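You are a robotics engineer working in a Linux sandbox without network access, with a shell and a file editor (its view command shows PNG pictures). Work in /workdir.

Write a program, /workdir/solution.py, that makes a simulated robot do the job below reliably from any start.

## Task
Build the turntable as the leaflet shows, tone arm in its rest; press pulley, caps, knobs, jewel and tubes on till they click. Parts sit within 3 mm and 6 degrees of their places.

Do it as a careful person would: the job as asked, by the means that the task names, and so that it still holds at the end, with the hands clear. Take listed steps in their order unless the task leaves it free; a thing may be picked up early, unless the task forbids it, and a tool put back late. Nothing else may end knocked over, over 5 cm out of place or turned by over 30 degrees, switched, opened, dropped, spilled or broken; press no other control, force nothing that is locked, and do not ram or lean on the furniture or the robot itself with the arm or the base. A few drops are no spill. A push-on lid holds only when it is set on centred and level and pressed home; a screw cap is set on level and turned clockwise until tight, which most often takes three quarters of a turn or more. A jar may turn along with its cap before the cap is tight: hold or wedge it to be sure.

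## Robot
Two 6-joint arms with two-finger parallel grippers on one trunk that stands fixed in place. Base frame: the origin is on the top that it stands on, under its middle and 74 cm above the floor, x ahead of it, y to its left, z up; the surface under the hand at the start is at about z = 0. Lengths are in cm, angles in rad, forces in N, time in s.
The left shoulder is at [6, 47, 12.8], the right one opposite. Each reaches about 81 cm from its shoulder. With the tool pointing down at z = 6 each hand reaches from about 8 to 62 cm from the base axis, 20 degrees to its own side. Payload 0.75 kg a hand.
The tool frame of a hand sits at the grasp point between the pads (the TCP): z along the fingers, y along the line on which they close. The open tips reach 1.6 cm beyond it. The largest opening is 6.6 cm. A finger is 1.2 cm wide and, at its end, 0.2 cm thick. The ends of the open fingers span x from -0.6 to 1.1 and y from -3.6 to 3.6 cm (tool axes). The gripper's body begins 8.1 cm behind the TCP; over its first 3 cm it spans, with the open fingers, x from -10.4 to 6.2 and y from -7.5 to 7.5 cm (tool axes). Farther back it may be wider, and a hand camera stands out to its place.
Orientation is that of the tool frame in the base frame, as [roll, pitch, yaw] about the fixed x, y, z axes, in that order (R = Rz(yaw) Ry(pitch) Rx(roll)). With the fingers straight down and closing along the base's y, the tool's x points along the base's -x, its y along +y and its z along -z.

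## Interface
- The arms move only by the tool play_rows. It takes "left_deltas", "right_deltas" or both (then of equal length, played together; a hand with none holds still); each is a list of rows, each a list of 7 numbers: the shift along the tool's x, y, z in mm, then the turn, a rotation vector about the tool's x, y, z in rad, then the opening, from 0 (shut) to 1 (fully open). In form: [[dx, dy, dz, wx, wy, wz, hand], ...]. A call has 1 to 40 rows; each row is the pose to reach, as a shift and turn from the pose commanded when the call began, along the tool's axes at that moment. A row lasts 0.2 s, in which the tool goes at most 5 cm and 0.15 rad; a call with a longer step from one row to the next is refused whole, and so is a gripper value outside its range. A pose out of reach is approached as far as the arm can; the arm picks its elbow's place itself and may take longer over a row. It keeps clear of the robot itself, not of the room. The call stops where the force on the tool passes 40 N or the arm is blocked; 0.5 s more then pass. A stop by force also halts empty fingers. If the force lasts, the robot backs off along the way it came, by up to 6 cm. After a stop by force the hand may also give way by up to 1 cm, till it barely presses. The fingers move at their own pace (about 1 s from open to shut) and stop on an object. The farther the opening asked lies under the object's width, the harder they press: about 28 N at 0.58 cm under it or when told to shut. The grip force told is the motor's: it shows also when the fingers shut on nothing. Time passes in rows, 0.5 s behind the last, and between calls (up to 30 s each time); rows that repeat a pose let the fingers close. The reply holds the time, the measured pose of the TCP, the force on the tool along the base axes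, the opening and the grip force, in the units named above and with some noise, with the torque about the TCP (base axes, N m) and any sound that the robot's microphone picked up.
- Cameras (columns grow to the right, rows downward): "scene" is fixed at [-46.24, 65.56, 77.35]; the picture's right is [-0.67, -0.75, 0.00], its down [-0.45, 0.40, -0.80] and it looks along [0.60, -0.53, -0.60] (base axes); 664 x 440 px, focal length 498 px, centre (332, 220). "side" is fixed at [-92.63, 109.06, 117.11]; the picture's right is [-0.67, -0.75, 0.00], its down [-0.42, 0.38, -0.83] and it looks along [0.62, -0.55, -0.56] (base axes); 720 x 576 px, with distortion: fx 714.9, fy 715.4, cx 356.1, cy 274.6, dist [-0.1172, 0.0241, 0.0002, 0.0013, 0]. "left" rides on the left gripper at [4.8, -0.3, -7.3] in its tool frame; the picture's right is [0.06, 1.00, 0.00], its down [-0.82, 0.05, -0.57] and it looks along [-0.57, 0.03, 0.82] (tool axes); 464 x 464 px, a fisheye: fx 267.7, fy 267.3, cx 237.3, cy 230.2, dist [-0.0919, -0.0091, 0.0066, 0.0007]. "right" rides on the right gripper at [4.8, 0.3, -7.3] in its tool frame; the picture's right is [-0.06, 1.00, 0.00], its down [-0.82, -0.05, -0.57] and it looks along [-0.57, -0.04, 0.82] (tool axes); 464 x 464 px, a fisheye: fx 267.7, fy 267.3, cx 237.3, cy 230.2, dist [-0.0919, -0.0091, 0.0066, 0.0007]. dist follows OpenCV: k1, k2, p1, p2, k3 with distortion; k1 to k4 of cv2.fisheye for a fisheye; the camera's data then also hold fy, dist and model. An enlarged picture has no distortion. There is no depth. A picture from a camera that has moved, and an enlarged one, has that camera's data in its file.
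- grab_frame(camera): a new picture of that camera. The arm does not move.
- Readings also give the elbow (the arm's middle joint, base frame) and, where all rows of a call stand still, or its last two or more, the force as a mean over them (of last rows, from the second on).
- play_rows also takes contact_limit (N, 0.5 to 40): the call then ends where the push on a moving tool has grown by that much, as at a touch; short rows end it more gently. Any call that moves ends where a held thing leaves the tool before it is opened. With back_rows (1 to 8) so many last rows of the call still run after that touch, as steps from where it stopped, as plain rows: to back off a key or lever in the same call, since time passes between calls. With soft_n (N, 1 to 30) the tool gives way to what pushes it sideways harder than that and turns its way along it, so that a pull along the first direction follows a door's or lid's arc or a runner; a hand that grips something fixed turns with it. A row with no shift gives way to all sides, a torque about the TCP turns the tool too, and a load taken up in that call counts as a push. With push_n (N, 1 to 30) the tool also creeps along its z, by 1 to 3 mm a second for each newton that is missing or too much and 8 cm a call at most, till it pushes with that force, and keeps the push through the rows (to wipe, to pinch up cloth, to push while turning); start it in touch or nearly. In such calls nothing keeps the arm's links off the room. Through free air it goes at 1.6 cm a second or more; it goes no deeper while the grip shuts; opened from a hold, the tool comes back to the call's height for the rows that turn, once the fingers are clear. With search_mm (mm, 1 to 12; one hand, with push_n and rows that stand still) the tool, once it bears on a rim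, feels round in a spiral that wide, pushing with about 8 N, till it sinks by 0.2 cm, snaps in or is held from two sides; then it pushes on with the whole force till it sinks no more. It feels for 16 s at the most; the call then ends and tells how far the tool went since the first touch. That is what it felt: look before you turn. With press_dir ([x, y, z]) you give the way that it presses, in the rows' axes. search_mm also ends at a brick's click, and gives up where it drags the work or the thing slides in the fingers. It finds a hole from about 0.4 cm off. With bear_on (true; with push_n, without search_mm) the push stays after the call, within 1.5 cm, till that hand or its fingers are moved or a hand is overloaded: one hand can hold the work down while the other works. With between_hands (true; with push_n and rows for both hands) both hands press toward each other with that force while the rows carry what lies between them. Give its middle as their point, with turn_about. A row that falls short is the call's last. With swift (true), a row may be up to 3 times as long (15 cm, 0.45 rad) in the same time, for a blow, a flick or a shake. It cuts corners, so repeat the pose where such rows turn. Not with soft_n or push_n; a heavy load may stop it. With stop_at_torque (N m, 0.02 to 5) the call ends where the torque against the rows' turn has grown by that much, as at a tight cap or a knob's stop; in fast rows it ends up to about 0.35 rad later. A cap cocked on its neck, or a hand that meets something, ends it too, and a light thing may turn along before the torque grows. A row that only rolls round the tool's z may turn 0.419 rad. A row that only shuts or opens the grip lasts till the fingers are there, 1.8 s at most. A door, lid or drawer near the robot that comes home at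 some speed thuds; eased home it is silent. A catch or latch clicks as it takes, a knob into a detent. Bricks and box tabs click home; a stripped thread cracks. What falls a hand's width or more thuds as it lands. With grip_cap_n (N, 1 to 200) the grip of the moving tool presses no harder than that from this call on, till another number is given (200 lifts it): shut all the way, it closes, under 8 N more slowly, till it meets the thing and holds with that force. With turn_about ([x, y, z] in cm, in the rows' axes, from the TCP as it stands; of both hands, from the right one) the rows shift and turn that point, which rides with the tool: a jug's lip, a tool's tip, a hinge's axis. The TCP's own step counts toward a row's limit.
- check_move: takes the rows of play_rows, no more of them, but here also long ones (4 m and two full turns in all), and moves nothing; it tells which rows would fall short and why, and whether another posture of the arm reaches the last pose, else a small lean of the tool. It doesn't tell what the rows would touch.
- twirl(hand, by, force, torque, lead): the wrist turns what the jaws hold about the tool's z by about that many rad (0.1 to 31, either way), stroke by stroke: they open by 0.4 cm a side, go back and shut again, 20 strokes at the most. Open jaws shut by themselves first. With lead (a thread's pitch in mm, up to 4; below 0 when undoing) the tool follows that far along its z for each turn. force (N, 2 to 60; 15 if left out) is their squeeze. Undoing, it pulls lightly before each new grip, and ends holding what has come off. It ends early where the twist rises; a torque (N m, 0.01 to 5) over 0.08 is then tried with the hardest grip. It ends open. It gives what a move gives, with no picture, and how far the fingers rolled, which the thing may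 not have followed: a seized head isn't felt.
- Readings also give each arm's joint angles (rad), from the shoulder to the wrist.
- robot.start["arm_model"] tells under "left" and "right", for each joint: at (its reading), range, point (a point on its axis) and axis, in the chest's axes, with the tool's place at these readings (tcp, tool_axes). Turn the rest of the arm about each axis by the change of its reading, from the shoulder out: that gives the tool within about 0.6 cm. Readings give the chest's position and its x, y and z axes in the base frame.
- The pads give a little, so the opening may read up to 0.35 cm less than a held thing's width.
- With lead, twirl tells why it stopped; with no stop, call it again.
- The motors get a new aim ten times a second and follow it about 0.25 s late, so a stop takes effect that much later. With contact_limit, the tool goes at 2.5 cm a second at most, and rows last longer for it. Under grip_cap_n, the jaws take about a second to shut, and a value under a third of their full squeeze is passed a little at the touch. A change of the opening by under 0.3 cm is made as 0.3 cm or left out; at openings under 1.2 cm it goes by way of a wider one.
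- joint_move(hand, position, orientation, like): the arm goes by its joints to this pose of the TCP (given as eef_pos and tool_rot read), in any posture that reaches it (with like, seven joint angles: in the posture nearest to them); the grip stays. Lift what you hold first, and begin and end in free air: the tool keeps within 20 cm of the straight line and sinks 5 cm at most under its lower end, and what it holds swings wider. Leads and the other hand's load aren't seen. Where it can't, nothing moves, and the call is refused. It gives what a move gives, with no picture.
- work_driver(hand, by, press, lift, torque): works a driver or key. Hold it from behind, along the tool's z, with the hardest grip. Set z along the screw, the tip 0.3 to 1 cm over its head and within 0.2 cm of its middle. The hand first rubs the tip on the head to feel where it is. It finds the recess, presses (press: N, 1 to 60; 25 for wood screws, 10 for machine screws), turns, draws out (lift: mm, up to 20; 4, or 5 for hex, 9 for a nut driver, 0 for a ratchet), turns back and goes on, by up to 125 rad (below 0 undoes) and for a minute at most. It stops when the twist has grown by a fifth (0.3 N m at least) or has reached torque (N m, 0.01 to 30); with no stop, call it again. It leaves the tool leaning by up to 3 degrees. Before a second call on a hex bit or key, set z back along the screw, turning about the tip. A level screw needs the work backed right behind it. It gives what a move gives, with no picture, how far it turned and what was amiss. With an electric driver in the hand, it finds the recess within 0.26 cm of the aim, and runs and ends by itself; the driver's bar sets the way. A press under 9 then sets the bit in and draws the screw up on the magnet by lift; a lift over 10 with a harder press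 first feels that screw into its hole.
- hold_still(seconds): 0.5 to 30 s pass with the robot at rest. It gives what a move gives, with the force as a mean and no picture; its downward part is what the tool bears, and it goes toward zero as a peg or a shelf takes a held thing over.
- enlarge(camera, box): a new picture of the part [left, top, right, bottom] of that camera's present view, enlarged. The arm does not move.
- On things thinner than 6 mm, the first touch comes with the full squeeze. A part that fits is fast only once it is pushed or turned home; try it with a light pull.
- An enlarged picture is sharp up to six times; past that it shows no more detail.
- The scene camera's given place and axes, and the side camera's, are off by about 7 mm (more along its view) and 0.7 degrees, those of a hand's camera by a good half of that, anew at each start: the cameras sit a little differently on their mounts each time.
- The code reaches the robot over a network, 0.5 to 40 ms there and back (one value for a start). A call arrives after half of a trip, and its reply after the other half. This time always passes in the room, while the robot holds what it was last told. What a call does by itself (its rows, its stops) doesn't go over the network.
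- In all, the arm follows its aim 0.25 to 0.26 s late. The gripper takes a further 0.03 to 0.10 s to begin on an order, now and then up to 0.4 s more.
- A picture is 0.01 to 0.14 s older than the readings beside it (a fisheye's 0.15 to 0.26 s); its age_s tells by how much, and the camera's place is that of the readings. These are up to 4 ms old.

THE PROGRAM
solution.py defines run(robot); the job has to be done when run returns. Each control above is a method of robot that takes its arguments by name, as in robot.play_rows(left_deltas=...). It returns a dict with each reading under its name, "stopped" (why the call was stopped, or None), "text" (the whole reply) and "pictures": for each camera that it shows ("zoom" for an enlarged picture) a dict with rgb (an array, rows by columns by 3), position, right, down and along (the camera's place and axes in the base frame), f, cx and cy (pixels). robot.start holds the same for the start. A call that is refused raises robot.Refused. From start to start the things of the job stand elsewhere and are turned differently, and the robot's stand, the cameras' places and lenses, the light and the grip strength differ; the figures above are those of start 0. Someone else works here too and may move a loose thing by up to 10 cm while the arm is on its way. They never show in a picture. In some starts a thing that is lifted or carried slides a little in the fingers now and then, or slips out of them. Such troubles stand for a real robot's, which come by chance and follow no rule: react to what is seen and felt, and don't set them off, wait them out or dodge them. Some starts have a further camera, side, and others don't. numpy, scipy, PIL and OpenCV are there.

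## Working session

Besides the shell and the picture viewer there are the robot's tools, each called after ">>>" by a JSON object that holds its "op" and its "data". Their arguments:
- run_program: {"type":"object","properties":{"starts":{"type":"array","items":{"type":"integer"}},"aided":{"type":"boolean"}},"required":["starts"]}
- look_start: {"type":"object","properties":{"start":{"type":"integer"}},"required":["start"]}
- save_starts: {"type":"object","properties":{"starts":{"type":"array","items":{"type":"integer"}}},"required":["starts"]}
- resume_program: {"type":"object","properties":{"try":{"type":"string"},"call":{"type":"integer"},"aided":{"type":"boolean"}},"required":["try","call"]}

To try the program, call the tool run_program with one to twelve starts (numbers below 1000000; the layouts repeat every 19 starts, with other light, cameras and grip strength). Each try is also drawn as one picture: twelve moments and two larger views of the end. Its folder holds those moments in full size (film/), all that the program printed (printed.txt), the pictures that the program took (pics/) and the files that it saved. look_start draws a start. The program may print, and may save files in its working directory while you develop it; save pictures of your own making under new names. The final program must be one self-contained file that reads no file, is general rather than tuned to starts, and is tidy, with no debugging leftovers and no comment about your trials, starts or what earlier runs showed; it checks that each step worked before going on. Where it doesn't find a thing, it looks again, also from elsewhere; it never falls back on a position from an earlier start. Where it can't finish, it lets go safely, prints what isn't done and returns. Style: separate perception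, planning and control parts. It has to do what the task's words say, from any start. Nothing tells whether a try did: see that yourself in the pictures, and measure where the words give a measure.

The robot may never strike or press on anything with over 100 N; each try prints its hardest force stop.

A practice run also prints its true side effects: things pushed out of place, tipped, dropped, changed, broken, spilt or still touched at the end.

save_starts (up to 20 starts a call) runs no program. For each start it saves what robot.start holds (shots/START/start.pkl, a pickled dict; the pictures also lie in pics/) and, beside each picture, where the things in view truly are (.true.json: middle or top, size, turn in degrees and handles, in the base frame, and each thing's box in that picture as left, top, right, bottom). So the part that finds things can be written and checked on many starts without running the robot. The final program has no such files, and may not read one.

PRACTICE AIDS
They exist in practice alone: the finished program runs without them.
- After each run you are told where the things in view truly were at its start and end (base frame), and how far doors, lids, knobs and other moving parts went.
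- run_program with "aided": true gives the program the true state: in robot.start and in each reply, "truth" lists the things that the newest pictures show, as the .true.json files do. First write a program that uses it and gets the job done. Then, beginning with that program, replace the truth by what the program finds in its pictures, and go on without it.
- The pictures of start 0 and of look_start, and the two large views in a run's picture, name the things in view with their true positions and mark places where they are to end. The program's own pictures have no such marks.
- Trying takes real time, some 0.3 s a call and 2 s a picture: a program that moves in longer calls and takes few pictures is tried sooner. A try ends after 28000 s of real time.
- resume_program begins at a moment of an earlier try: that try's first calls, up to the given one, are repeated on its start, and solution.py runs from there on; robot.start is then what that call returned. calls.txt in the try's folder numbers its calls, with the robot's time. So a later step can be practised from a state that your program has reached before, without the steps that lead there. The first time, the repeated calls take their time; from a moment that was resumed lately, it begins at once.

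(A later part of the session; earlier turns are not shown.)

```bash
cd /workdir && sed -n 78,118p src/15_kit.py; cat src/30_picture.py src/35_calibration.py
```

```text
    spin: int = 0           # the way round the part (degrees)
    along: float = 0.0      # off its axis, along its y: good for carrying only


@dataclass(eq=False)
class Kind:
    """A kind of part. Its frame lies at its foot, z up along the axis by which it is fitted."""
    name: str
    solids: list
    paint: list
    holds: list
    turns: int = 0      # 0 if it is round, else how many ways round look the same

    def __post_init__(self):
        self.points = np.concatenate([solid.surface(0.3) for solid in self.solids])
        self.centre = (self.points.min(0) + self.points.max(0)) / 2
        self.extent = np.linalg.norm(self.points - self.centre, axis=1).max()
        self.height = self.points[:, 2].max()
        self.painted = np.concatenate([points for _, points in self.paint])
        self.paints = [colour for colour, points in self.paint for _ in points]


MOTOR = Kind("motor",
             [Lathe([(1.5, 0.0), (1.6, 0.1), (1.6, 3.3), (1.5, 3.4)], [(1.6, 0.1), (1.6, 3.3), (1.5, 3.4), (0.42, 3.42)]),
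              pin(0, 0, 0.2, 3.4, 4.6)],
             [band("steel", 1.2, 3.4), band("steel", 0.7, 3.4), band("brass", 0.3, 3.42)], [Hold(3.2, 2.65)])
PULLEY = Kind("motor pulley", cap(0.75, 1.0, 0.45, 1.3),
              [band("brass", 0.25, 1.3), band("brass", 0.6, 1.15), band("brass", 0.75, 0.5), band("brass", 0.55, -0.01)], [Hold(1.5, 0.35)])
IDLER = Kind("idler wheel", wheel(1.74, 0.9, 0.435, 1.2),
             faces("steel", 0.8, 0.9) + faces("black", 1.46, 0.9), [Hold(3.48, 0.25)])
BEARING = Kind("thrust bearing", wheel(1.1, 1.2, 0.495),
               faces("steel", 0.77, 1.2), [Hold(2.2, 0.35)])
DRUM = Kind("drive drum", wheel(2.7, 2.5, 0.495, chamfer=0.1),
            faces("blue", 1.0, 2.5) + faces("blue", 2.2, 2.5) + [band("blue", 2.7, 1.2)], [Hold(5.4, 1.4)])
IDLER_CAP = Kind("idler cap", cap(0.7, 0.75, 0.4, 1.05),
                 [band("red", 0.2, 1.05), band("red", 0.55, 0.9), band("red", 0.7, 0.4), band("red", 0.55, -0.01)], [Hold(1.4, 0.22)])
JEWEL = Kind("lamp jewel", cap(0.8, 1.1, 0.5, 1.4),
             [band("green", 0.25, 1.4), band("green", 0.65, 1.25), band("green", 0.8, 0.5), band("green", 0.65, -0.01)], [Hold(1.6, 0.35)])
KNOB = Kind("knob", cap(1.16, 1.42, 0.86, 1.72, 0.7),
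            [band("brass", 0.4, 1.75), band("cream", 1.0, 1.58), band("cream", 1.16, 0.9), band("cream", 0.8, -0.01)], [Hold(2.3, 0.5)])
CAPACITOR = Kind("capacitor",
# =============================================================================
# Perception: pictures, and fitting known shapes to their edges
# =============================================================================

PIXEL_ORIGIN = -0.5
FISHEYE_RADIUS = 250.0
EDGE_NOISE, EDGE_HALF = 1.5, 5.0     # slopes of colour that count as no edge, and as half a clear one


def values_at(image, pixels):
    """An image's values at an array of pixels with two leading dimensions."""
    return cv2.remap(image, np.asarray(pixels, np.float32), None, cv2.INTER_LINEAR, borderMode=cv2.BORDER_REPLICATE)


class Picture:
    """One picture with its lens. Points are given in the camera's frame (right, down, along)."""

    def __init__(self, data):
        self.rgb = np.asarray(data["rgb"], np.float32)
        self.size = np.array(self.rgb.shape[1::-1])
        self.focal = np.array([data["f"], data.get("fy", data["f"])])
        self.centre = np.array([data["cx"], data["cy"]]) + PIXEL_ORIGIN
        self.fisheye = np.array(data["dist"]) if data.get("model") == "fisheye" else None
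        self.smooth = cv2.GaussianBlur(self.rgb, (0, 0), 0.9)
        self.evened = self.smooth * np.float32(np.clip(140 / (np.percentile(self.rgb, 75) + 1), 0.8, 2.2))
        self._edge_maps = {}

    def project(self, points):
        if self.fisheye is None:
            return points[..., :2] / np.maximum(points[..., 2:], 1e-3) * self.focal + self.centre
        radial = np.linalg.norm(points[..., :2], axis=-1, keepdims=True) + 1e-12
        return points[..., :2] / radial * self.bend(np.arctan2(radial, points[..., 2:])) * self.focal + self.centre

    def bend(self, angle):
        k, a = self.fisheye, angle * angle
        return angle * (1 + a * (k[0] + a * (k[1] + a * (k[2] + a * k[3]))))

    def rays(self, pixels):
        """Unit directions through the given pixels."""
        flat = (np.asarray(pixels, float) - self.centre) / self.focal
        if self.fisheye is None:
            return unit(np.concatenate([flat, np.ones_like(flat[..., :1])], -1))
        table = np.linspace(0, 1.6, 400)
        angle = np.interp(np.linalg.norm(flat, axis=-1, keepdims=True), self.bend(table), table)
        return np.concatenate([unit(flat) * np.sin(angle), np.cos(angle)], -1)

    def grid(self, stride=1):
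        """Unit directions through every `stride`-th pixel."""
        u, v = (np.arange(0, size, stride) + (stride - 1) / 2 for size in self.size)
        return self.rays(np.stack(np.meshgrid(u, v), -1))

    def shows(self, points, margin=3.0):
        pixels = self.project(points)
        inside = np.all((pixels > margin) & (pixels < self.size - 1 - margin), -1) & (points[..., 2] > 0.5)
        if self.fisheye is not None:
            inside &= np.linalg.norm(pixels - self.centre, axis=-1) < FISHEYE_RADIUS - margin
        return inside

    def scale(self, point):
        """Pixels per cm at a point."""
        return self.focal[0] / (np.linalg.norm(point) if self.fisheye is not None else max(point[2], 1.0))

    def trace(self, points, tangents):
        """Pixels of edge points, and the edges' normals in the picture."""
        pixels = self.project(points)
        along = unit(self.project(points + 1e-3 * tangents) - pixels)
        return pixels, np.stack([-along[..., 1], along[..., 0]], -1)

    def find_edges(self, pixels, normals, reach):
        """For each point, the offset along its normal of the likeliest edge, and that edge's clarity (0 to 1)."""
        steps = np.arange(-reach - 1.5, reach + 1.51, 0.5)
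        across = pixels[:, None] + steps[:, None] * normals[:, None]
        aside = np.stack([normals[:, 1], -normals[:, 0]], 1)[:, None] * 1.5
        left, middle, right = (values_at(self.evened, across + side * aside) for side in (-1, 0, 1))
        profile = (left + middle + right) / 3
        slope = np.linalg.norm(profile[:, 2:] - profile[:, :-2], axis=2)
        askew = np.linalg.norm(right - left, axis=2)[:, 2:-2] / 3
        before, here, after = slope[:, :-2], slope[:, 1:-1], slope[:, 2:]
        strength = np.maximum(here - 1.5 * askew - EDGE_NOISE, 0) * ((here >= before) & (here > after))
        clarity = strength / (strength + EDGE_HALF)
        best = np.argmax(clarity * np.exp(-0.8 * (steps[2:-2] / reach) ** 2), axis=1)
        before, here, after, clarity = (a[np.arange(len(best)), best] for a in (before, here, after, clarity))
        fine = 0.25 * (before - after) / np.minimum(before - 2 * here + after, -1e-6)
        return steps[2:-2][best] + np.clip(fine, -0.25, 0.25), clarity

    def edge_maps(self, slack):
        """For each of eight edge directions, how clearly such an edge lies within `slack` pixels of each pixel."""
        if slack not in self._edge_maps:
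            gx, gy = (cv2.Sobel(self.evened, cv2.CV_32F, *order, scale=1 / 8) for order in ((1, 0), (0, 1)))
            xx, xy, yy = (gx * gx).sum(2), (gx * gy).sum(2), (gy * gy).sum(2)
            maps = []
            for angle in np.arange(8) * math.pi / 8:
                c, s = math.cos(angle), math.sin(angle)
                across, along = (np.sqrt(np.maximum(a * a * xx + 2 * a * b * xy + b * b * yy, 0))
                                 for a, b in ((c, s), (-s, c)))
                strength = np.maximum(across - 1.5 * along - EDGE_NOISE, 0)
                clarity = cv2.dilate(strength / (strength + EDGE_HALF), np.ones((2 * slack + 1,) * 2))
                maps.append(cv2.GaussianBlur(clarity, (0, 0), 0.5 + 0.5 * slack))
            self._edge_maps[slack] = maps
        return self._edge_maps[slack]


def showing(picture, T, points, screens):
    """Which points of a thing that stands at T are in the picture and not behind the screens.

    `screens` lists (solids, pose) of other things that may stand in the way.
    """
    keep = picture.shows(apply(T, points))
    for others, at in screens:
        keep[keep] = ~hidden_by(others, inverse(at)[:3, 3], apply(inverse(at) @ T, points[keep]))
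    return keep


def edges_in(picture, solids, T, screens=(), pitch=4.0, most=900):
    """The edge points and tangents of `solids` (in their own frame) that show when they stand at T."""
    nearest = min((apply(T, solid.centre) for solid in solids), key=np.linalg.norm)
    points, tangents = visible_edges(solids, inverse(T)[:3, 3], max(pitch / picture.scale(nearest), 0.02))
    keep = np.flatnonzero(showing(picture, T, points, screens))
    keep = keep[np.unique(np.linspace(0, len(keep) - 1, min(most, len(keep))).astype(int))]
    return points[keep], tangents[keep]


def sweep(picture, solids, T, reach, screens=(), slack=1, marks=()):
    """Slide the outline of `solids` over the picture by up to `reach` pixels. Returns the best score and pose.

    `marks` pairs further points of the solids with maps that tell how well each pixel suits them.
    """
    points, tangents = edges_in(picture, solids, T, screens, most=300)
    if len(points) < 10:
        return 0.0, T
    pixels, normals = picture.trace(apply(T, points), tangents @ T[:3, :3].T)
    bins = np.round(np.arctan2(normals[:, 1], normals[:, 0]) * 8 / math.pi).astype(int) % 8
    maps, reach = picture.edge_maps(slack), int(reach)
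    scores = summed_windows([maps[k] for k in bins], pixels, reach)
    if marks:
        spots, suits = zip(*marks)
        scores = (scores + summed_windows(suits, picture.project(apply(T, spots)), reach)) / 2
    v, u = np.unravel_index(np.argmax(scores), scores.shape)
    middle = pixels.mean(0)
    turn = turn_between(*picture.rays([middle, middle + [u - reach, v - reach]]))
    return float(scores[v, u]), pose(rotation=turn) @ T


def summed_windows(maps, pixels, reach):
    """The mean of the square windows about each pixel in its map."""
    total, side = np.zeros((2 * reach + 1,) * 2, np.float32), 2 * reach + 1
    for image, (u, v) in zip(maps, np.round(pixels).astype(int) - reach):
        window = image[max(v, 0):max(v + side, 0), max(u, 0):max(u + side, 0)]
        total[max(-v, 0):, max(-u, 0):][:window.shape[0], :window.shape[1]] += window
    return total / len(pixels)


@dataclass
class Fit:
    pose: np.ndarray          # of the thing, in the camera's frame
    information: np.ndarray   # what the edges alone tell about nudges of that pose
    support: float            # how clearly the expected edges were found, 0 to 1
    count: int                # edge points that were looked for


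def fit_edges(pictures, solids, start, prior, screens=(), reaches=(8, 5, 3, 2, 2), expected=None):
    """Move `solids` from pose `start` till their edges lie on those of the pictures (all from one viewpoint).

    `prior` is the information matrix that holds the pose near `expected`.
    """
    T, expected = start, start if expected is None else expected
    information, support, count = np.zeros((6, 6)), 0.0, 0
    for reach in reaches:
        found = []
        for picture in pictures:
            points, tangents = edges_in(picture, solids, T, screens)
            if len(points) > 5:
                pixels, normals = picture.trace(apply(T, points), tangents @ T[:3, :3].T)
                offsets, clarity = picture.find_edges(pixels, normals, reach)
                found.append((picture, points, normals, (pixels * normals).sum(1) + offsets, clarity))
        if not found:
            return Fit(T, np.zeros((6, 6)), 0.0, 0)

        def misses(at):
            return np.concatenate([(p.project(apply(at, points)) * normals).sum(1) - levels
                                   for p, points, normals, levels, _ in found])

        clarity = np.concatenate([entry[4] for entry in found])
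        miss = misses(T)
        slopes = np.stack([(misses(nudged(T, step)) - miss) / 1e-4 for step in 1e-4 * np.eye(6)], 1)
        pull, step = difference(expected, T), np.zeros(6)
        for width in (0.6 * reach, 0.4 * reach, 0.3 * reach, 0.25 * reach):
            weights = clarity ** 2 / (1 + ((miss + slopes @ step) / width) ** 2) ** 2 / (0.75 * reach) ** 2
            information = slopes.T @ (weights[:, None] * slopes)
            step = np.linalg.solve(information + prior, prior @ pull - slopes.T @ (weights * miss))
        T = nudged(T, step)
        support, count = float(np.mean(clarity * np.exp(-((miss + slopes @ step) / 1.2) ** 2))), len(miss)
    return Fit(T, information, support, count)


# =============================================================================
# Perception: calibrating the joints' zeros and the hand cameras on the plinth
# =============================================================================

def firmness(shift, turn):
    """The information matrix of a pose known within `shift` cm and `turn` degrees (one value or three each)."""
    return np.diag(np.concatenate([np.broadcast_to(shift, 3), np.radians(np.broadcast_to(turn, 3))]) ** -2.0)


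def in_axes(rotation, information):
    """An information matrix re-expressed in the frame where its own axes are the columns of `rotation`."""
    turn = np.kron(np.eye(2), rotation)
    return turn @ information @ turn.T


def camera_pose(data):
    axes = np.stack([data["right"], data["down"], data["along"]], 1)
    return pose(data["position"], Rotation.from_matrix(axes).as_matrix())


def read_pose(reply, side):
    return pose(reply[f"{side}_eef_pos"], Rotation.from_euler("xyz", reply[f"{side}_tool_rot"]).as_matrix())


class ArmModel:
    """What turns an arm's readings into true poses: the joints' zero errors and the camera's place on the hand."""

    def __init__(self, side, nominal_camera):
        self.side = side
        self.nominal_camera = nominal_camera
        self.set(np.zeros(12))

    def set(self, errors):
        self.errors = errors
        self.camera = nudged(self.nominal_camera, errors[6:])

    def true_joints(self, read):
        return read + self.errors[:6]

    def read_joints(self, true):
        return true - self.errors[:6]

    def camera_at(self, read):
        return tool_pose(self.side, self.true_joints(read)) @ self.camera


class Calibration:
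    """Fits both arms' errors, and the plinth's place, to sightings of the plinth and of the fingertips."""

    SPREAD = np.concatenate([np.radians([1.2, 0.7, 0.8, 2.5, 1.3, 3.5]), [0.35] * 3, np.radians([0.35] * 3)])

    def __init__(self, models):
        self.models = models
        self.plinth_sightings, self.finger_sightings = [], []

    @staticmethod
    def whitener(fit, play, pivot):
        """Scales a fit's miss to standard deviations, given `play` (cm, degrees) of the pose about `pivot`."""
        lever = np.eye(6)
        lever[:3, 3:] = np.cross(fit.pose[:3, 3] - pivot, np.eye(3))
        spread = 6 * np.linalg.inv(fit.information + firmness(20, 40)) + lever @ np.linalg.inv(firmness(*play)) @ lever.T
        return np.linalg.cholesky(np.linalg.inv(spread)).T

    def add_plinth(self, side, read, fit):
        tool = inverse(self.models[side].camera)[:3, 3]
        self.plinth_sightings.append((side, read, fit.pose, self.whitener(fit, (0.07, 0.15), tool)))

    def add_fingers(self, side, fit):
        self.finger_sightings.append((side, fit.pose, self.whitener(fit, (0.03, 0.1), fit.pose[:3, 3])))

    def solve(self, plinth):
        """Updates the arms' models and returns the plinth's pose."""
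        def unpack(x):
            for side, errors in zip(SIDES, x[4:].reshape(2, 12)):
                self.models[side].set(errors * self.SPREAD)
            return pose((x[0], x[1], DECK_HEIGHT + 0.1 * x[3]), rot_z(x[2]))

        def misses(x):
            at = unpack(x)
            seen = [scale @ difference(sighted, inverse(self.models[side].camera_at(read)) @ at)
                    for side, read, sighted, scale in self.plinth_sightings]
            held = [scale @ difference(sighted, inverse(self.models[side].camera))
                    for side, sighted, scale in self.finger_sightings]
            return np.concatenate([x[3:], *seen, *held])

        start = np.concatenate([plinth[:2, 3], [yaw_of(plinth), 0.0],
                                *[self.models[side].errors / self.SPREAD for side in SIDES]])
        return unpack(least_squares(misses, start, loss="soft_l1", f_scale=2.5, max_nfev=12).x)
```

```bash
cd /workdir && cat src/38_view.py src/39_parts.py
```

```text
# =============================================================================
# Perception: what a hand camera sees of the table
# =============================================================================

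TABLE_SPREAD = np.array([0.1, 0.1, 0.7], np.float32)     # how far the table's hue strays from place to place


def hue(rgb):
    """Red and blue against green, and the brightness, all on a log scale."""
    level = np.log(rgb + 6.0)
    return np.stack([level[..., 0] - level[..., 1], level[..., 2] - level[..., 1], level.mean(-1)], -1)


def disc(radius):
    return cv2.getStructuringElement(cv2.MORPH_ELLIPSE, (2 * int(radius) + 1,) * 2)


def widened(mask, radius):
    return cv2.dilate(mask.astype(np.uint8), disc(radius)) > 0


def plane_hits(eye, rays, height=0.0):
    """Where rays meet a level plane; those that do not are cut off far away."""
    return eye + rays * ((height - eye[2]) / np.minimum(rays[..., 2:], -0.02))


def inside(points, area, margin=0.0):
    (x0, x1), (y0, y1) = area
    x, y = points[..., 0], points[..., 1]
    return (x > x0 + margin) & (x < x1 - margin) & (y > y0 + margin) & (y < y1 - margin)


class View:
    """The full picture of a hand's camera, with the arm's readings at that time."""

    def __init__(self, model, read, opening, picture):
        self.model, self.read, self.opening, self.picture = model, read, opening, picture

    @property
    def side(self):
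        return self.model.side

    @property
    def camera(self):
        return self.model.camera_at(self.read)

    @property
    def hand(self):
        """The hand, as a screen in the camera's way."""
        return fingers(round(self.opening, 2)) + HAND_BODY[:1], inverse(self.model.camera)

    def screens(self, solids):
        """The hand and some solids of the base frame, as screens."""
        return [self.hand, (solids, inverse(self.camera))]

    def table_hits(self, stride=1, height=0.0):
        """The points of the table behind a grid of pixels."""
        camera = self.camera
        return plane_hits(camera[:3, 3], self.picture.grid(stride) @ camera[:3, :3].T, height)

    def covered(self, solids, margin):
        """The pixels where any of the solids (in the base frame) show, widened by `margin` pixels."""
        hits = self.table_hits(2)
        mask = hidden_by(solids, self.camera[:3, 3], hits.reshape(-1, 3)).reshape(hits.shape[:2])
        return widened(cv2.resize(mask.astype(np.uint8) * 255, tuple(self.picture.size)) > 127, margin)

    def clear(self):
        """The pixels that look past the hand."""
        solids, at = self.hand
        return self.picture.shows(10 * self.picture.grid(), 0.0) & ~self.covered(moved(solids, self.camera @ at), 7)

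    def table_hue(self):
        """For each pixel, the hue that the bare table has thereabouts."""
        hues = hue(self.picture.smooth)
        bare = self.clear & inside(self.table_hits(), TABLE_AREA, 4.0)
        green = hues[bare & (hues[..., 0] < 0.05) & (hues[..., 1] < -0.08)]
        usual = np.median(green, 0) if len(green) else np.array([-0.15, -0.3, 4.6], np.float32)
        for width in (2.0, 1.0, 0.8):
            near = green[np.linalg.norm((green - usual) / TABLE_SPREAD, axis=1) < width]
            usual = near.mean(0) if len(near) else usual
        local = usual
        for _ in range(2):
            weight = ~widened(~bare | (np.linalg.norm((hues - local) / TABLE_SPREAD, axis=2) > 1), 2)
            weight = np.dstack([weight] * 3).astype(np.float32)
            total, share = (cv2.GaussianBlur(image, (0, 0), 14) for image in (hues * weight, weight))
            local = (total + 0.01 * usual) / (share + 0.01)
        return local

    def hues(self, picture):
        """The hues of the full picture, or of an enlarged part of it, against that of the table."""
        return hue(picture.smooth) - values_at(self.table_hue, self.picture.project(picture.grid()))

    def odd(self):
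        """The pixels that do not look like the bare table."""
        return np.linalg.norm(self.hues(self.picture) / TABLE_SPREAD, axis=2) > 1

    def sample(self, image, points, camera=None):
        """An image of the full picture's size at a grid of points in the base frame; 0 where it shows none."""
        local = apply(inverse(self.camera if camera is None else camera), points)
        pixels = np.where(self.picture.shows(local)[..., None], self.picture.project(local), -10.0)
        return cv2.remap(image.astype(np.float32), pixels.astype(np.float32), None, cv2.INTER_LINEAR)


def level_grid(area, cell, height=0.0):
    """Points of a level plane, in rows along x and columns along y."""
    x, y = (np.arange(low, high, cell) for low, high in area)
    return np.stack(np.broadcast_arrays(x[:, None], y[None, :], height), -1)


def best_placing(votes, grid, pattern, yaws):
    """The score and pose at which `pattern(x, y)` gathers most votes on a level grid."""
    cell = grid[1, 0, 0] - grid[0, 0, 0]
    x, y = np.meshgrid(*[np.arange(-26.0, 26.01, cell)] * 2, indexing="ij")
    placings = []
    for yaw in yaws:
        c, s = math.cos(yaw), math.sin(yaw)
        scores = cv2.filter2D(votes, -1, pattern(x * c + y * s, y * c - x * s), borderType=cv2.BORDER_CONSTANT)
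        best = np.unravel_index(np.argmax(scores), scores.shape)
        placings.append((scores[best] * cell ** 2, pose(grid[best], rot_z(yaw))))
    return max(placings, key=lambda placing: placing[0])


def sight_fingers(view, pictures):
    """Where the fingertips show: the tool's pose in the camera's frame."""
    solids, expected = fingers(round(view.opening, 2))[:2], inverse(view.model.camera)
    start = sweep(pictures[0], solids, expected, 0.9 * pictures[0].scale(expected[:3, 3]), slack=3)[1]
    start = pose(start[:3, 3], expected[:3, :3])
    return fit_edges(pictures, solids, start, firmness(0.35, 0.35), reaches=(12, 8, 5, 3, 2, 2), expected=expected)


def on_table(plinth):
    """A sighted pose of the plinth, set level on the table."""
    return pose((*plinth[:2, 3], DECK_HEIGHT), rot_z(yaw_of(plinth)))


def sight_plinth(view, solids, plinth, doubt, screens=()):
    """Fit the plinth near the pose `plinth`, which may be off by `doubt` cm."""
    picture, screens = view.picture, [view.hand, *screens]
    expected = inverse(view.camera) @ plinth
    pixels = doubt * picture.scale(expected[:3, 3])
    starts = [expected @ pose(rotation=rot_z(turn)) for turn in np.radians([0, -3, 3, -6, 6]) if abs(turn) < 0.04 * doubt]
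    swept = sorted((sweep(picture, solids, start, pixels, screens, slack=3) for start in starts), key=lambda s: -s[0])
    fits = [fit_edges([picture], solids, start, firmness(doubt, 1.5 * doubt), screens, (10, 8, 6, 4, 3, 2, 2))
            for _, start in swept[:2]]
    return max(fits, key=lambda fit: fit.support)


def sight_seat(view, solids, plinth, seat, screens):
    """Fit the plinth from close by, where it is already known within a few millimetres. Returns its pose and the fit."""
    local = pose((*seat.place, 0.0))
    solids, back = moved(solids, inverse(local)), inverse(view.camera)
    expected = back @ plinth @ local
    prior = in_axes(back[:3, :3], firmness((0.7, 0.7, 0.15), (0.3, 0.3, 1.5)))
    start = sweep(view.picture, solids, expected, 1.2 * view.picture.scale(expected[:3, 3]), screens, slack=3)[1]
    fits = [fit_edges([view.picture], solids, at, prior, screens, (10, 7, 5, 3, 2, 2), expected) for at in (start, expected)]
    fit = max(fits, key=lambda fit: fit.support)
    return view.camera @ fit.pose @ inverse(local), fit


def discover_plinth(view, solids):
    """Look for the plinth's wooden deck anywhere on the table. Returns the best fit."""
    def deck(x, y):
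        out = np.maximum(np.abs(x) - 17, np.abs(y) - 11)
        return (out < 0) - 0.5 * ((out > 0) & (out < 4))

    grid = level_grid(((-6.0, 66.0), (-50.0, 50.0)), 0.5, DECK_HEIGHT)
    wood = np.where(view.hues(view.picture)[..., 0] > 0.45, 1.0, -1.0 * ~view.odd)
    at = best_placing(view.sample(wood * view.clear, grid), grid, deck, np.radians(np.arange(0, 180, 4)))[1]
    return max((sight_plinth(view, solids, at @ pose(rotation=rot_z(turn)), 3.0) for turn in (0, math.pi)),
               key=lambda fit: fit.support)


def map_table(world, views):
    """Sets how far the table reaches and where the leaflet stands, from where these views show bare table."""
    def stand_foot(x, y):
        beside = np.maximum(-x, np.abs(y) - 21)
        return (x < 6) * ((beside < 0) - 1.0 * ((beside > 0) & (beside < 3)))

    grid = level_grid(TABLE_AREA, 0.5)
    bare, odd = np.zeros(grid.shape[:2], bool), np.zeros(grid.shape[:2], bool)
    for view in views:
        steep = unit(view.camera[:3, 3] - grid)[..., 2] > 0.45
        open_to_view = view.clear & ~view.covered(world.things(), 4)
        bare |= steep & (view.sample(open_to_view & ~view.odd, grid) > 0.9)
        odd |= steep & (view.sample(open_to_view & view.odd, grid) > 0.9)
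    bare = cv2.morphologyEx(bare.astype(np.uint8), cv2.MORPH_OPEN, disc(3)) > 0
    world.table = tuple((min(low, seen.min(initial=0.0)), max(high, seen.max(initial=0.0)))
                        for (low, high), seen in zip(SAFE_AREA, grid[bare].T))
    votes = np.where(bare, -1.0, odd) * inside(grid, ((38.0, world.table[0][1] - 2), world.table[1]))
    score, at = best_placing(votes.astype(np.float32), grid, stand_foot, np.radians(np.arange(-12, 12.1, 1.0)))
    if score > 280:
        world.stand = LEAFLET_STAND.moved(at)


# =============================================================================
# Perception: telling the parts apart
# =============================================================================

UPRIGHT, LYING, UPSIDE_DOWN = np.eye(3), rot_y(math.pi / 2), rot_y(math.pi)


def resting(kind, rotation, place):
    """The pose of a part so turned that rests on the level of `place`, with its middle above that point."""
    offset = rotation @ kind.centre
    return pose(place - [offset[0], offset[1], (kind.points @ rotation[2]).min()], rotation)


def settled(kind, T):
    """A sighted pose, levelled to the nearest way in which the part can rest."""
    axis = T[:3, 2]
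    if abs(axis[2]) > 0.7:
        rotation = turn_between(axis, UP * np.sign(axis[2])) @ T[:3, :3]
    else:
        rotation = rot_z(math.atan2(axis[1], axis[0])) @ LYING
        if kind.turns:
            rotation = rotation @ rot_z(math.pi / 2 * round(yaw_of(rotation.T @ T[:3, :3]) / (math.pi / 2)))
    return pose(apply(T, kind.centre) - rotation @ kind.centre, rotation)


def postures(kind, tumbled):
    """The ways a part may lie: as it comes in the kit, or also as it may after a fall."""
    count = max(24, 12 * round(kind.extent / 1.7)) if kind.turns else 24
    headings = [rot_z(2 * math.pi * k / count) for k in range(count)]
    standing = headings[:count // kind.turns if kind.turns else 1]
    lying = [heading @ LYING @ rot_z(turn) for heading in headings for turn in [0.0, math.pi / max(kind.turns, 1)][:1 + bool(kind.turns)]]
    if not tumbled:
        return lying if kind is TUBE else standing
    return standing + [heading @ UPSIDE_DOWN for heading in standing] + ([] if kind is PLATTER else lying)


@dataclass
class Sighting:
    part: Part
    edges: float       # how well the outline, the colours and the bare ground about it bear it out, each 0 to 1
    colours: float
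    ground: float

    @property
    def score(self):
        return self.edges ** 0.5 * self.colours ** 0.3 * self.ground ** 0.2


class Closeup:
    """An enlarged part of a view, in which parts are looked for. `others` are solids that may hide them."""

    def __init__(self, view, picture, others):
        self.view, self.picture, self.screens = view, picture, view.screens(others)
        self.camera = view.camera
        self.hues = view.hues(picture)
        self._suits = {}
        far = apply(self.camera, 90.0 * picture.grid(4))
        taken = hidden_by([solid for solid in others if solid.slim], self.camera[:3, 3], far.reshape(-1, 3))
        self.free = 1 - cv2.resize(taken.reshape(far.shape[:2]).astype(np.float32), tuple(picture.size))

    def suits(self, paint):
        """How well each pixel that shows no other part suits a paint, 0 to 1."""
        if paint not in self._suits:
            middle, spread = PAINTS[paint]
            away = (((self.hues - np.float32(middle)) / np.float32(spread)) ** 2).sum(2)
            self._suits[paint] = self.free / (1 + (away / 6) ** 2)
        return self._suits[paint]

    def marks(self, kind, T):
        """The part's painted points that show when it is at T in the camera's frame, with their paints."""
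        shown = ~hidden_by(kind.solids, inverse(T)[:3, 3], kind.painted)
        shown &= showing(self.picture, T, kind.painted, self.screens)
        return [(kind.painted[i], kind.paints[i]) for i in np.flatnonzero(shown)]

    def lay(self, kind, rotation, through, level):
        """The pose of a part resting on `level` whose middle shows in line with the point `through`."""
        eye = self.camera[:3, 3]
        height = apply(resting(kind, rotation, UP * level), kind.centre)[2]
        place = plane_hits(eye, unit(through - eye), height)
        return resting(kind, rotation, np.array([place[0], place[1], level]))

    def try_out(self, kind, rotation, through, level, reach):
        """Slides one posture over the picture within `reach` cm. Returns the score and where it suits best."""
        T = inverse(self.camera) @ self.lay(kind, rotation, through, level)
        marks = [(point, self.suits(paint)) for point, paint in self.marks(kind, T)]
        score, T = sweep(self.picture, kind.solids, T, reach * self.picture.scale(T[:3, 3]), self.screens, 3, marks)
        return score, Part(kind, self.lay(kind, rotation, apply(self.camera @ T, kind.centre), level))

    def refine(self, part):
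        """Fits a resting part closely and judges the fit."""
        kind, back = part.kind, inverse(self.camera)
        prior = in_axes(back[:3, :3], firmness((0.6, 0.6, 0.15), (0.7, 0.7, 8.0)))
        fit = fit_edges([self.picture], kind.solids, back @ part.pose, prior, self.screens, (12, 8, 5, 3, 2))
        whole = len(edges_in(self.picture, kind.solids, fit.pose)[0])
        in_picture = self.picture.shows(apply(fit.pose, kind.points)).mean() * fit.count / max(whole, 1)
        marks = self.marks(kind, fit.pose)
        colours = np.mean([self.value(self.suits(paint), apply(fit.pose, point)) for point, paint in marks] or [0.5])
        return Sighting(Part(kind, settled(kind, self.camera @ fit.pose)), fit.support * min(1.0, in_picture / 0.6),
                        float(colours), self.ground_about(kind, fit.pose, part.level))

    def value(self, image, point):
        u, v = np.round(self.picture.project(point)).astype(int)
        return image[v, u]

    def ground_about(self, kind, T, level):
        """The share of bare ground in a ring round the part's outline."""
        outline = np.zeros(self.hues.shape[:2], np.uint8)
        for solid in kind.solids:
            corners = self.picture.project(apply(T, solid.surface(0.4)))
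            cv2.fillConvexPoly(outline, cv2.convexHull(corners.clip(-2000, 2000).astype(np.int32)), 1)
        away = cv2.distanceTransform(1 - outline, cv2.DIST_L2, 3) / self.picture.scale(T[:3, 3])
        ring = np.argwhere((away > 0.2) & (away < 0.45))[::7]
        points = plane_hits(self.camera[:3, 3], self.picture.rays(ring[:, ::-1]) @ self.camera[:3, :3].T, level + 0.1)
        v, u = ring[showing(self.picture, inverse(self.camera), points, self.screens)].T
        ground = self.suits("black") if level > DECK_HEIGHT + 3.5 else np.maximum(self.suits("table"), self.suits("wood"))
        return float(ground[v, u].mean()) if len(v) else 0.3

    def recognise(self, kinds, through, reach, level=0.0, tumbled=False):
        """The sightings of parts of these kinds about the point `through`, the likeliest first."""
        tries = [self.try_out(kind, rotation, through, level, reach)
                 for kind in kinds for rotation in postures(kind, tumbled)]
        chosen = []
        for _, part in sorted(tries, key=lambda entry: -entry[0]):
            if len(chosen) < 7 and sum(other.kind is part.kind for other in chosen) < (7 if len(kinds) == 1 else 3):
                chosen.append(part)
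        return sorted(map(self.refine, chosen), key=lambda sighting: -sighting.score)


@dataclass
class Spot:
    """Something in a view that is not bare table and not a known thing."""
    point: np.ndarray
    radius: float
    whole: bool        # it lies free of the picture's rim and of the known things


def unexplained_spots(view, world, others):
    """`others` are the solids that are known to stand about."""
    hits = view.table_hits(height=1.0)
    eye = view.camera[:3, 3]
    searched = view.clear & inside(hits, world.table, 2.5) & ~view.covered(others, 4)
    searched &= unit(eye - hits)[..., 2] > 0.55
    odd = cv2.morphologyEx((view.odd & searched).astype(np.uint8), cv2.MORPH_OPEN, disc(1))
    count, labels = cv2.connectedComponents(cv2.morphologyEx(odd, cv2.MORPH_CLOSE, disc(3)))
    rim, spots = widened(~searched, 2), []
    for label in range(1, count):
        patch = labels == label
        rays = unit(hits[patch] - eye)
        middle = plane_hits(eye, unit(rays.mean(0)), 1.0)
        distance = np.linalg.norm(middle - eye)
        radius = np.linalg.norm(rays - unit(middle - eye), axis=1).max() * distance
        inner = cv2.distanceTransform((patch & ~rim).astype(np.uint8), cv2.DIST_L2, 3) * distance / view.picture.focal[0]
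        if inner.max() > 0.45 and radius < 13:
            spots.append(Spot(middle, radius, not (patch & rim).any()))
    return spots


def absent_parts(view, world, scenery):
    """The loose parts in whose places the view shows bare table. `scenery(part)` gives all the other solids."""
    absent, eye = [], view.camera[:3, 3]
    for part in world.loose:
        points = apply(part.pose, part.kind.points[::3])[None]
        if (part.level == 0.0 and unit(eye - part.centre)[2] > 0.7 and view.sample(view.clear, points).min() > 0.9
                and view.sample(view.odd, points).mean() < 0.1 and not hidden_by(scenery(part), eye, points[0]).any()):
            absent.append(part)
    return absent


def sight_held(view, load):
    """Fits a held part, which may have slid down or swung in the fingers. Returns its pose in the tool, and the fit."""
    to_camera = inverse(view.model.camera)
    prior = in_axes(to_camera[:3, :3], firmness((0.2, 0.08, 0.12), (1.0, 2.5, 1.0)))
    down = view.model.camera[:3, :3] @ view.camera[2, :3] * -1.0
    options = []
    for slide, swing in itertools.product((0.0, 0.35, 0.7), (0.0, 0.2, -0.2)):
        start = to_camera @ pose(PINCH + slide * down, rot_y(swing)) @ pose(-PINCH) @ load.pose
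        fit = fit_edges([view.picture], load.kind.solids, start, prior, [view.hand], (8, 6, 4, 3, 2, 2))
        unlikely = 0.06 * bool(slide or swing) + 0.8 * np.linalg.norm((fit.pose - start)[:3, 3])
        options.append((fit.support - unlikely, fit))
    best = max(options, key=lambda option: option[0])[1]
    return view.model.camera @ best.pose, best


def showing_through(picture, solids, T, screens, cover):
    """How clearly those edges of `solids` at T show that the screen `cover` ought to hide, 0 to 1."""
    points, tangents = edges_in(picture, solids, T, screens, pitch=2.0, most=5000)
    covered = ~showing(picture, T, points, [cover])
    if covered.sum() < 4:
        return 0.0
    offsets, clarity = picture.find_edges(*picture.trace(apply(T, points[covered]), tangents[covered] @ T[:3, :3].T), 2)
    return float(np.mean(clarity * np.exp(-(offsets / 1.2) ** 2)))


def sight_fitted(view, picture, world, seat):
    """Looks for a part on its seat. Returns its step from home in the base frame, or None if it is not there."""
    back = inverse(view.camera)
    others = PLINTH + [solid for other in world.filled if other is not seat for solid in other.solids]
    plinth = sight_seat(view, others, world.plinth, seat, [view.hand])[0]
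    home, screens = plinth @ seat.pose, view.screens(moved(others, plinth))
    beneath = [solid for solid in others if solid.slim and math.dist(solid.centre[:2], seat.place) < 4.0]
    prior = in_axes(back[:3, :3], firmness((0.04, 0.04, 0.5), (2.0, 2.0, 3.0)))
    best, least = None, 0.17
    for height in np.arange(0.0, seat.mouth - seat.height + 0.4, 0.8):
        fit = fit_edges([picture], seat.kind.solids, back @ shifted(home, UP * height), prior, screens, (12, 8, 6, 4, 3, 2))
        score = fit.support - showing_through(picture, beneath, back @ plinth, screens, (seat.kind.solids, fit.pose))
        if score > least and fit.count > 15:
            best, least = difference(view.camera @ fit.pose, home), max(score + 0.1, 0.35)
    return best
```

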